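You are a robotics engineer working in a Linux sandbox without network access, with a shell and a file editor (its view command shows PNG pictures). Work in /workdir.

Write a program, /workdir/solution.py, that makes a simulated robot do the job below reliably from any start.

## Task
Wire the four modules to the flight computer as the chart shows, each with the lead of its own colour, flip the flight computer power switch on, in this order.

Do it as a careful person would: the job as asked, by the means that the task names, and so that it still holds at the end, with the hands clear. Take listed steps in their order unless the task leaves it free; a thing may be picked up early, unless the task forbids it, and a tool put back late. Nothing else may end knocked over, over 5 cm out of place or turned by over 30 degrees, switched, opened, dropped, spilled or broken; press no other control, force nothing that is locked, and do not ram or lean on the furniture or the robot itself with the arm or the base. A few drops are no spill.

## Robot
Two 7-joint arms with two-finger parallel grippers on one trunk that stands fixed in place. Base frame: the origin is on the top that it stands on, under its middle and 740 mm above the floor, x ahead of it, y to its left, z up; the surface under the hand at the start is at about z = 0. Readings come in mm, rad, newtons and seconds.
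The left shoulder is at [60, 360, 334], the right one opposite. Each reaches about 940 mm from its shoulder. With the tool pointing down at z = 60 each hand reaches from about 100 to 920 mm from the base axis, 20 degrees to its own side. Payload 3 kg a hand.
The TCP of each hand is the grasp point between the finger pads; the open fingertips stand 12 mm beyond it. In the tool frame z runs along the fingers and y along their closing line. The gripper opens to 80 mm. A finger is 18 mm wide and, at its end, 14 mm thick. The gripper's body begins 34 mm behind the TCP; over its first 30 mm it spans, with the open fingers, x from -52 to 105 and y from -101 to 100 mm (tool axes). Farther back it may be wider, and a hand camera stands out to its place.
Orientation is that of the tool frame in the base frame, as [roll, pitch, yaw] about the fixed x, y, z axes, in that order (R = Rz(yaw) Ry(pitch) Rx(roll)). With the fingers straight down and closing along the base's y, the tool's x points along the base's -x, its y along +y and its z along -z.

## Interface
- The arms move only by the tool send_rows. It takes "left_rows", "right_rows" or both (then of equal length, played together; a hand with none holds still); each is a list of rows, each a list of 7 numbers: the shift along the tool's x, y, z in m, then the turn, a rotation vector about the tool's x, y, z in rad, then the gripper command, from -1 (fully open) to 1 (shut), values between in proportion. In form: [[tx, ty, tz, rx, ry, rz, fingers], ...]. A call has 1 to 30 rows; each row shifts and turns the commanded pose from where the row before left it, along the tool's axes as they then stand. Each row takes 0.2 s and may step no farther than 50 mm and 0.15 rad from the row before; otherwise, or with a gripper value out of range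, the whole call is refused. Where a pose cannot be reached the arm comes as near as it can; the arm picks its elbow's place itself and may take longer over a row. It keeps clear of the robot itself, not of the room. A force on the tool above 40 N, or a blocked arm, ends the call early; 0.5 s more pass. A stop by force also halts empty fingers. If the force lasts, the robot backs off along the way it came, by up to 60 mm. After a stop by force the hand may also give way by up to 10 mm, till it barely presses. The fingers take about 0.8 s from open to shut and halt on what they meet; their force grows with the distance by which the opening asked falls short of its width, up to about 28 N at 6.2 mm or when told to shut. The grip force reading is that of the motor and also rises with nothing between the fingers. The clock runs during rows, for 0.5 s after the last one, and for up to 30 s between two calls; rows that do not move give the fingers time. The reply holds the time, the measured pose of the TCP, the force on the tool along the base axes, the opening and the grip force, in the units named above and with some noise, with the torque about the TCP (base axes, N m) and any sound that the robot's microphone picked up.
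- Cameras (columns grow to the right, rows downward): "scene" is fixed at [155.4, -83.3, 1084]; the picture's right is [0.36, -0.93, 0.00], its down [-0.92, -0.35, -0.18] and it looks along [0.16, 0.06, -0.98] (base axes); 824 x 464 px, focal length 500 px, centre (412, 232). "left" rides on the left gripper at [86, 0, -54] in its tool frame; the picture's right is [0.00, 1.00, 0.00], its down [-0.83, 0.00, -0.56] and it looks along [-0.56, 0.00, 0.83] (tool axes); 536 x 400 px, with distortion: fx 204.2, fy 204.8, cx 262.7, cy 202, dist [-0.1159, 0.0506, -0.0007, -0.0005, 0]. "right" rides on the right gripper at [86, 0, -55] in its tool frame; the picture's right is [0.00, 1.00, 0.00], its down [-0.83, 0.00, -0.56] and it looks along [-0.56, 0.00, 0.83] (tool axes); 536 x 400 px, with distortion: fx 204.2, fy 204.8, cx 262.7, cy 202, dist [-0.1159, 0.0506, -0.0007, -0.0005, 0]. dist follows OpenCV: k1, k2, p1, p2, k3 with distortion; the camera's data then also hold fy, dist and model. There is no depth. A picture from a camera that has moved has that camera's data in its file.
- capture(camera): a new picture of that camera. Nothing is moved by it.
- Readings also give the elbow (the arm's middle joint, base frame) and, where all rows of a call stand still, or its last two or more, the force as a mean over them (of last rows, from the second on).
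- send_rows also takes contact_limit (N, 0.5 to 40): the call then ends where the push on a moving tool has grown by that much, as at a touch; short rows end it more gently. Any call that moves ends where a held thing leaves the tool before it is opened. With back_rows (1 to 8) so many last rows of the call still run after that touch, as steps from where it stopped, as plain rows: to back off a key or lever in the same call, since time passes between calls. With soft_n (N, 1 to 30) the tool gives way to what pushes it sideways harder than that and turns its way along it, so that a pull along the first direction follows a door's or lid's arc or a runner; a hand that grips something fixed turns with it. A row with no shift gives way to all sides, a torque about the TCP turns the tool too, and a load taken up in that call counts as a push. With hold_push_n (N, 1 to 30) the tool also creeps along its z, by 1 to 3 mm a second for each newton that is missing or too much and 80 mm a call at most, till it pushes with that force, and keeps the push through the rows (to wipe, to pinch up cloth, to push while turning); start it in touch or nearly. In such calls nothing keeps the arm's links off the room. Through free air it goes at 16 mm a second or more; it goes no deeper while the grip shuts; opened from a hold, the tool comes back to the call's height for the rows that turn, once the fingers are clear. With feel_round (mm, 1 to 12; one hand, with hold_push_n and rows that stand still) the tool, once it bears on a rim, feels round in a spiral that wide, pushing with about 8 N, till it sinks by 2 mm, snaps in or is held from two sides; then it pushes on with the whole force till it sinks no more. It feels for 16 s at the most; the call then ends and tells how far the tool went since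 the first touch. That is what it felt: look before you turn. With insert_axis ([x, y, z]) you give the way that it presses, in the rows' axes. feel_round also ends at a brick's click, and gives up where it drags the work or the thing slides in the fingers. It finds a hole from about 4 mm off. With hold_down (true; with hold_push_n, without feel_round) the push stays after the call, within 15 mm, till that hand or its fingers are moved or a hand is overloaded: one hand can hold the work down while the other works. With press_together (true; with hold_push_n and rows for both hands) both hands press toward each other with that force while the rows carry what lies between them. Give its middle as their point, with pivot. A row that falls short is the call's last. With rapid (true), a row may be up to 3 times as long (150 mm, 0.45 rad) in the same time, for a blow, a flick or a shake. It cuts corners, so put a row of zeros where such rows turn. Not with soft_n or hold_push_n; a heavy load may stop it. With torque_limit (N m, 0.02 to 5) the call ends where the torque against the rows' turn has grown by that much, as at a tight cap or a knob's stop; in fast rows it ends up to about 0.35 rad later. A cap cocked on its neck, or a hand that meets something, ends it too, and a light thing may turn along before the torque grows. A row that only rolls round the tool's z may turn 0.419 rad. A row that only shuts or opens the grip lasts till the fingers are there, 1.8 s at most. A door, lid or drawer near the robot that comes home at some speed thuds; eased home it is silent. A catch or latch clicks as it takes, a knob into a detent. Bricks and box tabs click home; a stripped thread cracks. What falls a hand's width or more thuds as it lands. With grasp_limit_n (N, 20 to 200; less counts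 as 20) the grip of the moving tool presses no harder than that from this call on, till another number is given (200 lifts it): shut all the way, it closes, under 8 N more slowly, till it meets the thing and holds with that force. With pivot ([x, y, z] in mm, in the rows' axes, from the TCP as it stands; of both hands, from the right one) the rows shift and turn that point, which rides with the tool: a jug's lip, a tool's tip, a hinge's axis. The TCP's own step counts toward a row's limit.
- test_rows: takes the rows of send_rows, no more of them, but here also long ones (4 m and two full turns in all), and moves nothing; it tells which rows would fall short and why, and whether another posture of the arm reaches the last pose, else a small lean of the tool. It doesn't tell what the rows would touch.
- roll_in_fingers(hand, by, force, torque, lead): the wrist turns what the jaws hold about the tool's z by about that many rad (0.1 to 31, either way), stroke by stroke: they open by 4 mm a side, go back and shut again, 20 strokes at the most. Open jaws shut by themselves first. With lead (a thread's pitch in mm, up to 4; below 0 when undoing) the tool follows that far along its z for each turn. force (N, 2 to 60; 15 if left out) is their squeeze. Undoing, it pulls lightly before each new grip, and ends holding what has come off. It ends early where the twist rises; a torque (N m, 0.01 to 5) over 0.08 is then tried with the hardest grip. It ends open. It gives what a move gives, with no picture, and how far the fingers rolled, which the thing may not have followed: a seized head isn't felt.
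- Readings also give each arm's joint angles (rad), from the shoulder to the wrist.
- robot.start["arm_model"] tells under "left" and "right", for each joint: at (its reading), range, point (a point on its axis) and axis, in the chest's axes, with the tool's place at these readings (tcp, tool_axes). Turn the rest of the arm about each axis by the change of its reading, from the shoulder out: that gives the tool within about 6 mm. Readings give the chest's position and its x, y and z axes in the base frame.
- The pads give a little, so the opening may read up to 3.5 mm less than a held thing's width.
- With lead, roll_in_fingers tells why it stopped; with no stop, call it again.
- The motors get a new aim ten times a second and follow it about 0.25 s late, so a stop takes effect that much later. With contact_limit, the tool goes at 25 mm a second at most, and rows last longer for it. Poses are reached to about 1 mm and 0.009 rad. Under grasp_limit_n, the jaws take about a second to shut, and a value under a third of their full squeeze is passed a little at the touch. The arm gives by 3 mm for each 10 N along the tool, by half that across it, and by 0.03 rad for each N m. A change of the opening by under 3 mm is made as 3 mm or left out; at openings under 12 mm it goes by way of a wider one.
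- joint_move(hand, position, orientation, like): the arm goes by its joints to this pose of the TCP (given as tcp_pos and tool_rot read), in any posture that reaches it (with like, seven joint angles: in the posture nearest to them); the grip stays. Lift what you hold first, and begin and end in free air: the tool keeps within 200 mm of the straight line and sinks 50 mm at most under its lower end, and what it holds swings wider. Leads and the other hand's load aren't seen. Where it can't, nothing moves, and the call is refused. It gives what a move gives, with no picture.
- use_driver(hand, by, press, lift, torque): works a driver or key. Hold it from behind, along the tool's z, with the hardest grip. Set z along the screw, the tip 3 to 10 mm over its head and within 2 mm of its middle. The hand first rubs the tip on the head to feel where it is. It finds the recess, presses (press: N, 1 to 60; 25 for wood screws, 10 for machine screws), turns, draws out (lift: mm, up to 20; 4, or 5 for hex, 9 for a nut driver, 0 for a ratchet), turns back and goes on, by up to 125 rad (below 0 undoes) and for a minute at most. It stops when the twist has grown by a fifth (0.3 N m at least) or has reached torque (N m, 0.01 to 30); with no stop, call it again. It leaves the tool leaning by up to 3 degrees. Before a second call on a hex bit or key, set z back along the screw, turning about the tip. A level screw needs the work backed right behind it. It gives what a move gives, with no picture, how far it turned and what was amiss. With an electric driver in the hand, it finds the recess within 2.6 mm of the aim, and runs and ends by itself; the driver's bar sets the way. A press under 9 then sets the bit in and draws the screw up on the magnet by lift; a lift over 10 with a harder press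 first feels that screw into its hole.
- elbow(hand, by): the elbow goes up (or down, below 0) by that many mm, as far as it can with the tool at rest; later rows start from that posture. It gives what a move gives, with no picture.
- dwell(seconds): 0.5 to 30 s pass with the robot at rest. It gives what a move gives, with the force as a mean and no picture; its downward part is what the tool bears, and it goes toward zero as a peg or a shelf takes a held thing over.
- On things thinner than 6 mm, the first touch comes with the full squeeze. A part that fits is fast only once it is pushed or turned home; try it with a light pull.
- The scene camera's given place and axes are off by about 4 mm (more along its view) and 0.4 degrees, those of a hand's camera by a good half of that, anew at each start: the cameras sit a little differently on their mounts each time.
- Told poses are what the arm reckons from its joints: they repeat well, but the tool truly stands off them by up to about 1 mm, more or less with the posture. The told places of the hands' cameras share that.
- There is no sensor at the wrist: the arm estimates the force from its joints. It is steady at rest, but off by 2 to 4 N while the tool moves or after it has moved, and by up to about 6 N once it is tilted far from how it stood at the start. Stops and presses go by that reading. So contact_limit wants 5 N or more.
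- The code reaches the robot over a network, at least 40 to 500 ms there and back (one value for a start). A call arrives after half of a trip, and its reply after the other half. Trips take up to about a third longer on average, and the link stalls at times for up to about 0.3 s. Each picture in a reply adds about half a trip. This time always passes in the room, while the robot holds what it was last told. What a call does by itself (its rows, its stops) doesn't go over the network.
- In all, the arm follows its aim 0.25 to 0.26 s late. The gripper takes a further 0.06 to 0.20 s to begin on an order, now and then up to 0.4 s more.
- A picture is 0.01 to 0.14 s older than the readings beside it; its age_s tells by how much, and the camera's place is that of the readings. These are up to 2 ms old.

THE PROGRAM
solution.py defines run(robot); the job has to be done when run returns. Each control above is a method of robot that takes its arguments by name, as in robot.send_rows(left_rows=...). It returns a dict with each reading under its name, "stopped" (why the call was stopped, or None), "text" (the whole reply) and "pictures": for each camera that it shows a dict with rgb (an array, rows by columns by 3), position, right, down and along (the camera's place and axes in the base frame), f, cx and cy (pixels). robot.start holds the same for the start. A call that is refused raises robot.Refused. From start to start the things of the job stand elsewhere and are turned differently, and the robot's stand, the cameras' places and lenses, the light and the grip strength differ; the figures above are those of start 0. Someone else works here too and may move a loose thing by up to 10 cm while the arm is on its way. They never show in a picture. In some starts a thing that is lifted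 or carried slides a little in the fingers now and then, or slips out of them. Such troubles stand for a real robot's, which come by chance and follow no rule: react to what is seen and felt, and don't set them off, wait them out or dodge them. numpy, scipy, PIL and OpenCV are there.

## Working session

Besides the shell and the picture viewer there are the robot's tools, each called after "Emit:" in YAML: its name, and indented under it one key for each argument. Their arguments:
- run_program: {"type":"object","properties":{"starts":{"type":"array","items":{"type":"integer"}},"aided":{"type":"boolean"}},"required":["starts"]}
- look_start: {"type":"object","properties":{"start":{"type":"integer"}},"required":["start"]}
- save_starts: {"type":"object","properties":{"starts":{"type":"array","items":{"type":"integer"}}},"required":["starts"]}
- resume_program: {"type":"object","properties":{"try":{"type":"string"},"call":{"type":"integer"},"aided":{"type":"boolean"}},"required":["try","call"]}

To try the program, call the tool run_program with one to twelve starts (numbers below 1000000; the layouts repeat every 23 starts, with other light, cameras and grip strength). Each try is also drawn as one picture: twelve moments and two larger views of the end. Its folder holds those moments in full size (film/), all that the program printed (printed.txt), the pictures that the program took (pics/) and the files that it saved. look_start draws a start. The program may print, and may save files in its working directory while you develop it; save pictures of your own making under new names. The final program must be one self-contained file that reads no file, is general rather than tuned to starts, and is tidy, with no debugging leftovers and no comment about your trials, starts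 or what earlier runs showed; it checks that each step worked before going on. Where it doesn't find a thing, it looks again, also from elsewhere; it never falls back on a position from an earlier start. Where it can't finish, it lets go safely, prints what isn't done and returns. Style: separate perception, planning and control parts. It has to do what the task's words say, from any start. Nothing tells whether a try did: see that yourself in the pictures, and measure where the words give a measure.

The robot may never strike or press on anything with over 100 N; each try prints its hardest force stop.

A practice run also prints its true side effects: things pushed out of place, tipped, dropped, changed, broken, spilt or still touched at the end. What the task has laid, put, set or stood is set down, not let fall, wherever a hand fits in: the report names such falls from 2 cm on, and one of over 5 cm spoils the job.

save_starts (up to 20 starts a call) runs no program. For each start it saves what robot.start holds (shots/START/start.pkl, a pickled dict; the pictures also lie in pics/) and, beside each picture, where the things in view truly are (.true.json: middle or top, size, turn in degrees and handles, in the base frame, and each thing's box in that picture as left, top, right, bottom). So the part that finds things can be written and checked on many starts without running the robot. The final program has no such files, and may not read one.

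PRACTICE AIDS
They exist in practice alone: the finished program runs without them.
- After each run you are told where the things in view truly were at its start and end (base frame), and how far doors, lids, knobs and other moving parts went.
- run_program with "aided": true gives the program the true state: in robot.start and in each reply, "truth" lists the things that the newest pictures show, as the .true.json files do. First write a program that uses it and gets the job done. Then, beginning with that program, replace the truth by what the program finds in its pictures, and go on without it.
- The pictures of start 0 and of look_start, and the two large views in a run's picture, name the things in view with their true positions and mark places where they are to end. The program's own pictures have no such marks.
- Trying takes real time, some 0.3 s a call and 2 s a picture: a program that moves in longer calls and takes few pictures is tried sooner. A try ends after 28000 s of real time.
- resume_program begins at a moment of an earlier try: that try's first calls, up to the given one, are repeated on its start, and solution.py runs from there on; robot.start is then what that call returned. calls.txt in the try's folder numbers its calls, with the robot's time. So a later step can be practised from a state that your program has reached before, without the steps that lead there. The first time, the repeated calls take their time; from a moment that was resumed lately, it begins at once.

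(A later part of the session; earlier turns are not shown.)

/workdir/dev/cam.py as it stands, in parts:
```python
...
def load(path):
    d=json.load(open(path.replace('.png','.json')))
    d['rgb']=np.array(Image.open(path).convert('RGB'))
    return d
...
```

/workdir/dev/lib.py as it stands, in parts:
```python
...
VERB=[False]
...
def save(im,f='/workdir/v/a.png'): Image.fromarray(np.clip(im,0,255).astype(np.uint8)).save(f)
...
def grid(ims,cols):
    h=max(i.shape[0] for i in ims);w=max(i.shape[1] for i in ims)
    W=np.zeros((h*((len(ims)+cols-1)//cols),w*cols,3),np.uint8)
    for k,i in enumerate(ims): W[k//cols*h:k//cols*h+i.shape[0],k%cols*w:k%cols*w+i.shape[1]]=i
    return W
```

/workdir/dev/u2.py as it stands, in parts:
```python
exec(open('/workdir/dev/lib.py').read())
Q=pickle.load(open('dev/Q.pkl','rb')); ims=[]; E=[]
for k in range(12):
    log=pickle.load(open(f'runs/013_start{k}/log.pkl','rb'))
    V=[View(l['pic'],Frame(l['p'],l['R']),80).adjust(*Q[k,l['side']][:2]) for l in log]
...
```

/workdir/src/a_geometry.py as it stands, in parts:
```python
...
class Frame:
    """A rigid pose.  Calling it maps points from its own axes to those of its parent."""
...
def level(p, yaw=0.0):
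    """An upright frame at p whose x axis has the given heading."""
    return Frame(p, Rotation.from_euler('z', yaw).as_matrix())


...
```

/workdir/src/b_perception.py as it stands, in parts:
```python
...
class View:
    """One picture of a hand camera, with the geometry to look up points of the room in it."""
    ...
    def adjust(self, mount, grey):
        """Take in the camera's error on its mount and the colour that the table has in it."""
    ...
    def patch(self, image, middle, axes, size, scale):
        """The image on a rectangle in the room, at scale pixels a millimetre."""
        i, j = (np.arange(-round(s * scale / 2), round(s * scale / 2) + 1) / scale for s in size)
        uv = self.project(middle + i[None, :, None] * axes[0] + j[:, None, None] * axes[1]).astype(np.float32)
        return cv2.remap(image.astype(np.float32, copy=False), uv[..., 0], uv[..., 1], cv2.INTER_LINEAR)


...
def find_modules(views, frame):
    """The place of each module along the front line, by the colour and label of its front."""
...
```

View /workdir/v/a.png

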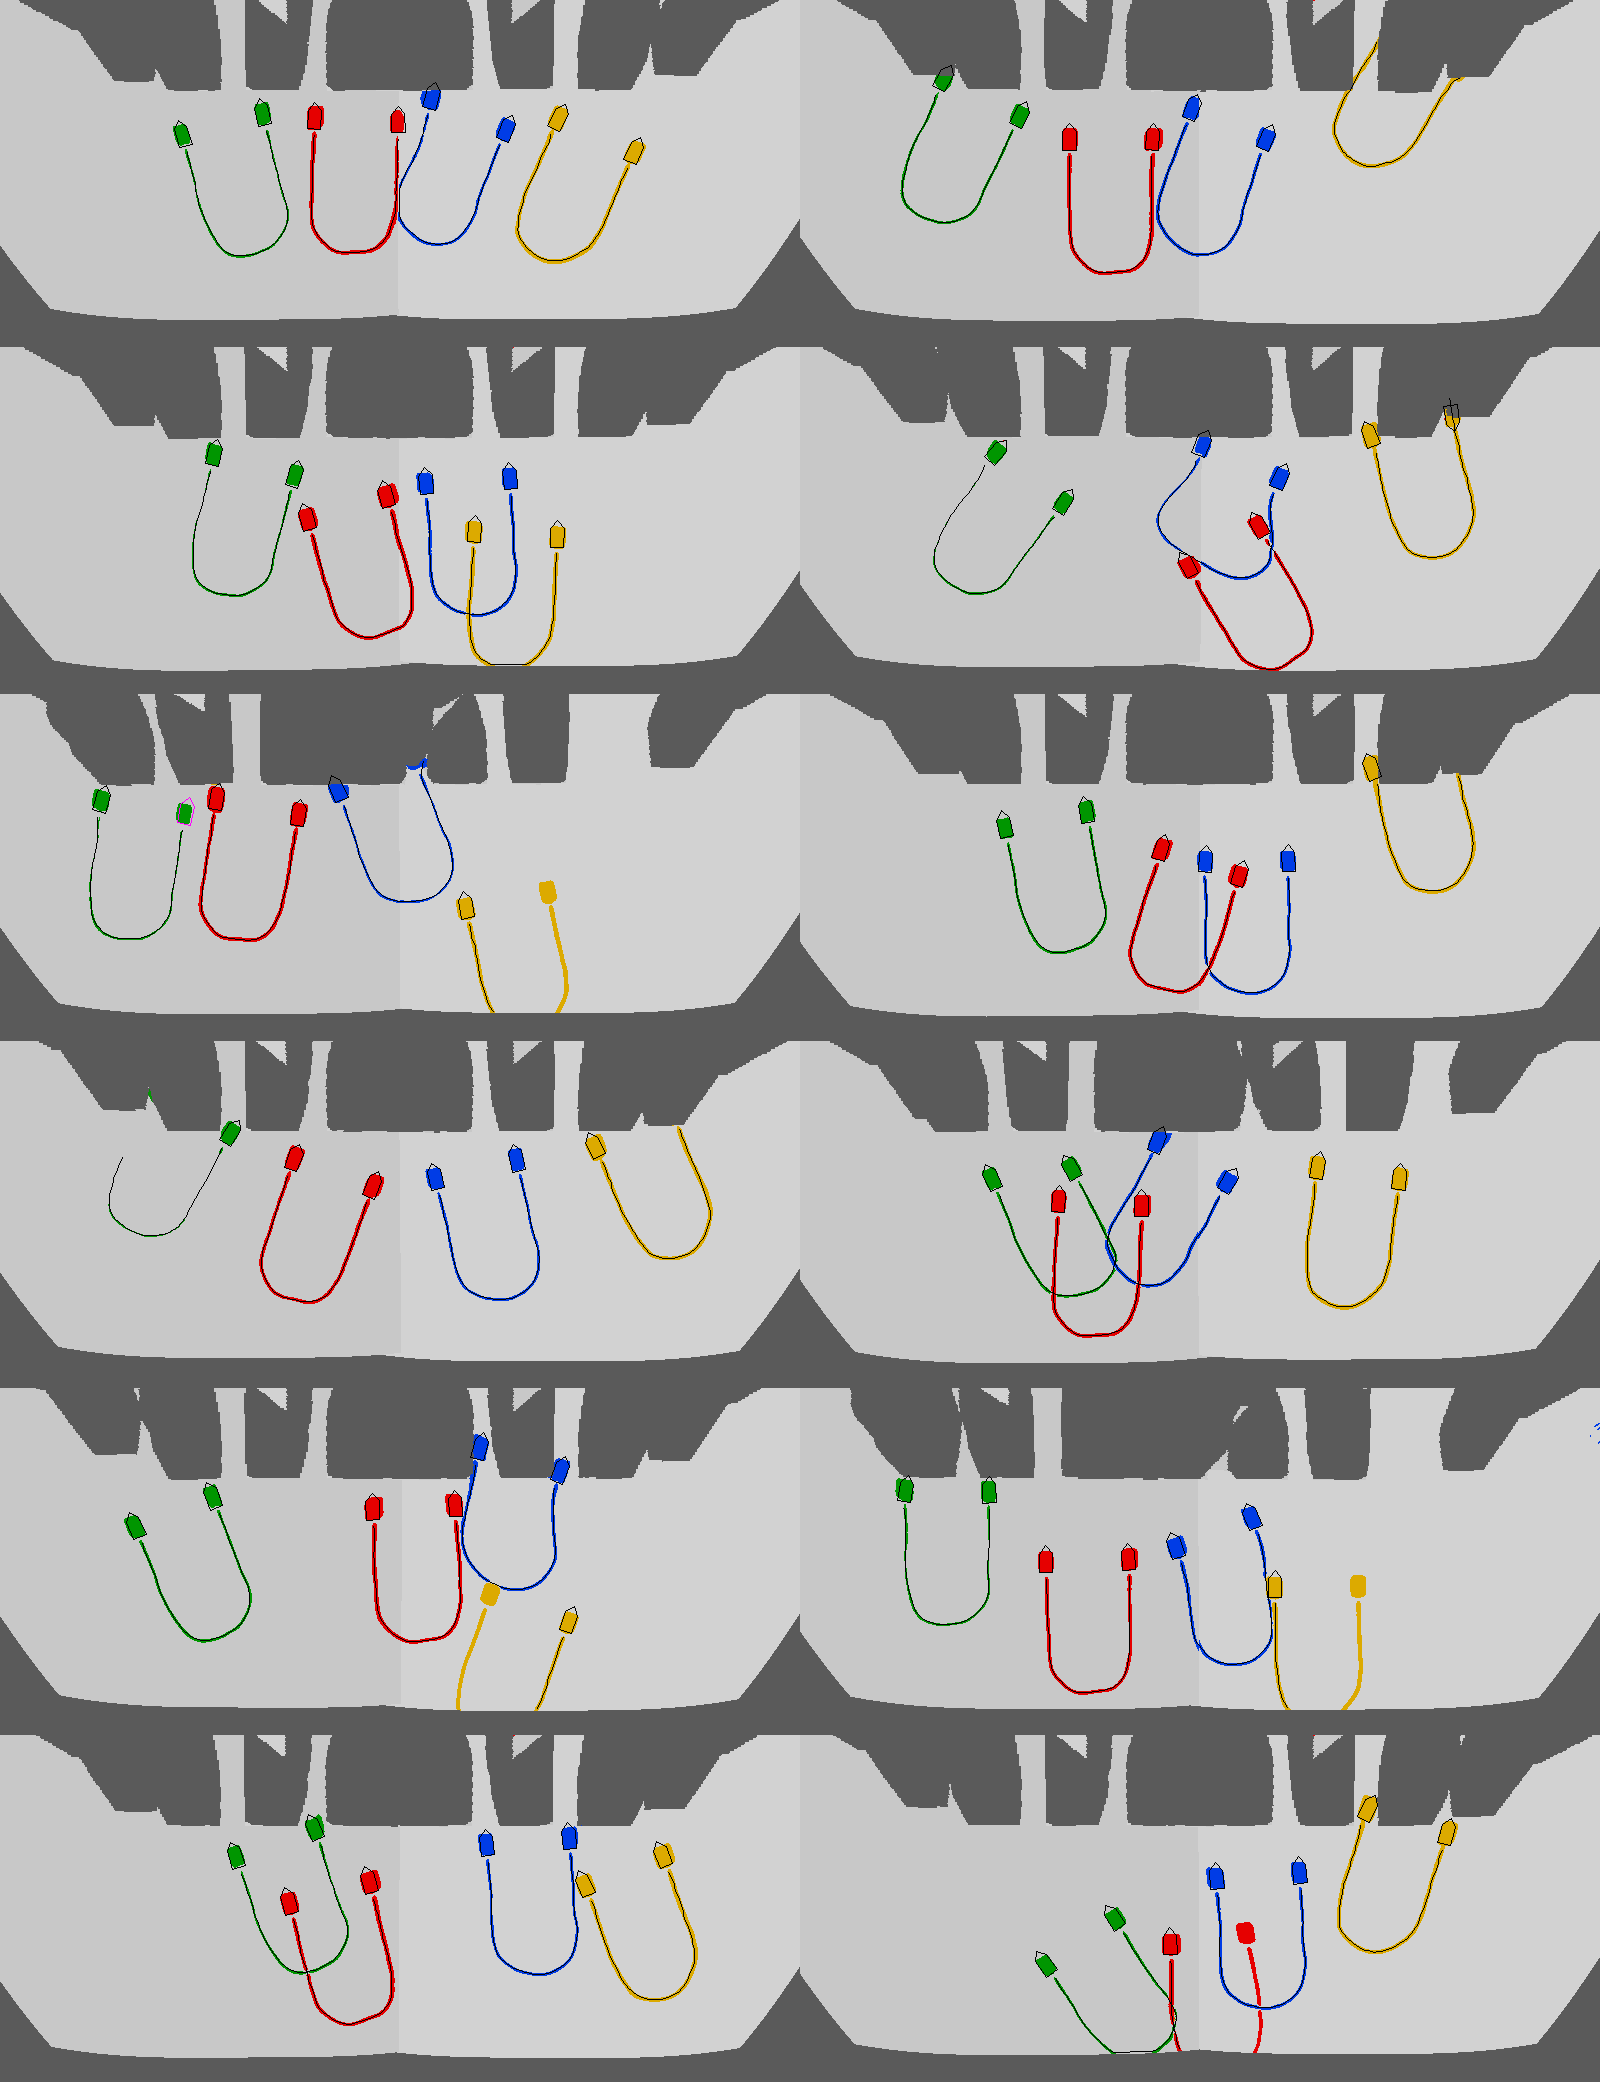

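```bash
cd /workdir; cat > dev/u3.py <<'E'
exec(open('/workdir/dev/lib.py').read())
Q=pickle.load(open('dev/Q.pkl','rb'))
def gv(v,rig,mid,axes,size,k=5,step=10):
    im=v.patch(v.image,rig(mid),axes,size,k); im=np.ascontiguousarray(np.clip(200*im**0.7,0,255).astype(np.uint8))
    iu=np.abs(axes[0]).argmax(); iv=np.abs(axes[1]).argmax()
    for a in range(-400,400,step):
        u=int((a-mid[iu])/axes[0][iu]*k+im.shape[1]/2); w=int((a-mid[iv])/axes[1][iv]*k+im.shape[0]/2)
        cv2.putText(im,str(a),(u-10,10),0,0.3,(255,0,255)); cv2.putText(im,str(a),(0,w+3),0,0.3,(255,0,255))
        for b in range(-400,400,step):
            w=int((b-mid[iv])/axes[1][iv]*k+im.shape[0]/2); cv2.circle(im,(u,w),1,(0,255,255),-1)
    return im
k=10
log=pickle.load(open(f'runs/013_start{k}/log.pkl','rb'))
V=[View(l['pic'],Frame(l['p'],l['R']),80).adjust(*Q[k,l['side']][:2]) for l in log]
rig=level(*Q[k,'left'][2:]); rr=level(*Q[k,'right'][2:])
ims=[gv(V[7],rig,(0,250,45),FRONT_AXES,(200,100),4),gv(V[12],rr,(0,-250,45),FRONT_AXES,(200,100),4),
 gv(V[0],rig,(45,250,46),LEVEL_AXES,(200,120),4),gv(V[1],rr,(45,-250,46),LEVEL_AXES,(200,120),4),
 gv(V[9],rr,(45,-10,50),LEVEL_AXES,(200,120),4),gv(V[11],rr,(40,-60,60),FRONT_AXES,(100,60),8)]
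save(grid(ims,2))
VERB[0]=True
for k in (0,3,5,10):
    log=pickle.load(open(f'runs/013_start{k}/log.pkl','rb'))
    for i in (7,12):
        l=log[i]; find_modules([View(l['pic'],Frame(l['p'],l['R']),80).adjust(*Q[k,l['side']][:2])],level(*Q[k,l['side']][2:]))
E
python3 dev/u3.py
```

```text
    module red [  0.   309.63  39.27]
    module green [   0.   -190.01   39.57]
    module blue [  -0.   -310.17   39.46]
    module red [  0.   310.    38.94]
    module green [  -0.   -189.93   38.74]
    module blue [   0.   -310.44   38.73]
    module red [  0.   309.78  39.22]
    module green [   0.   -189.57   38.43]
    module blue [   0.   -310.35   38.49]
    module red [ -0.   310.37  39.12]
    module yellow [  0.   190.03  39.25]
    module green [   0.   -189.51   39.18]
    module blue [   0.   -309.66   38.92]
```

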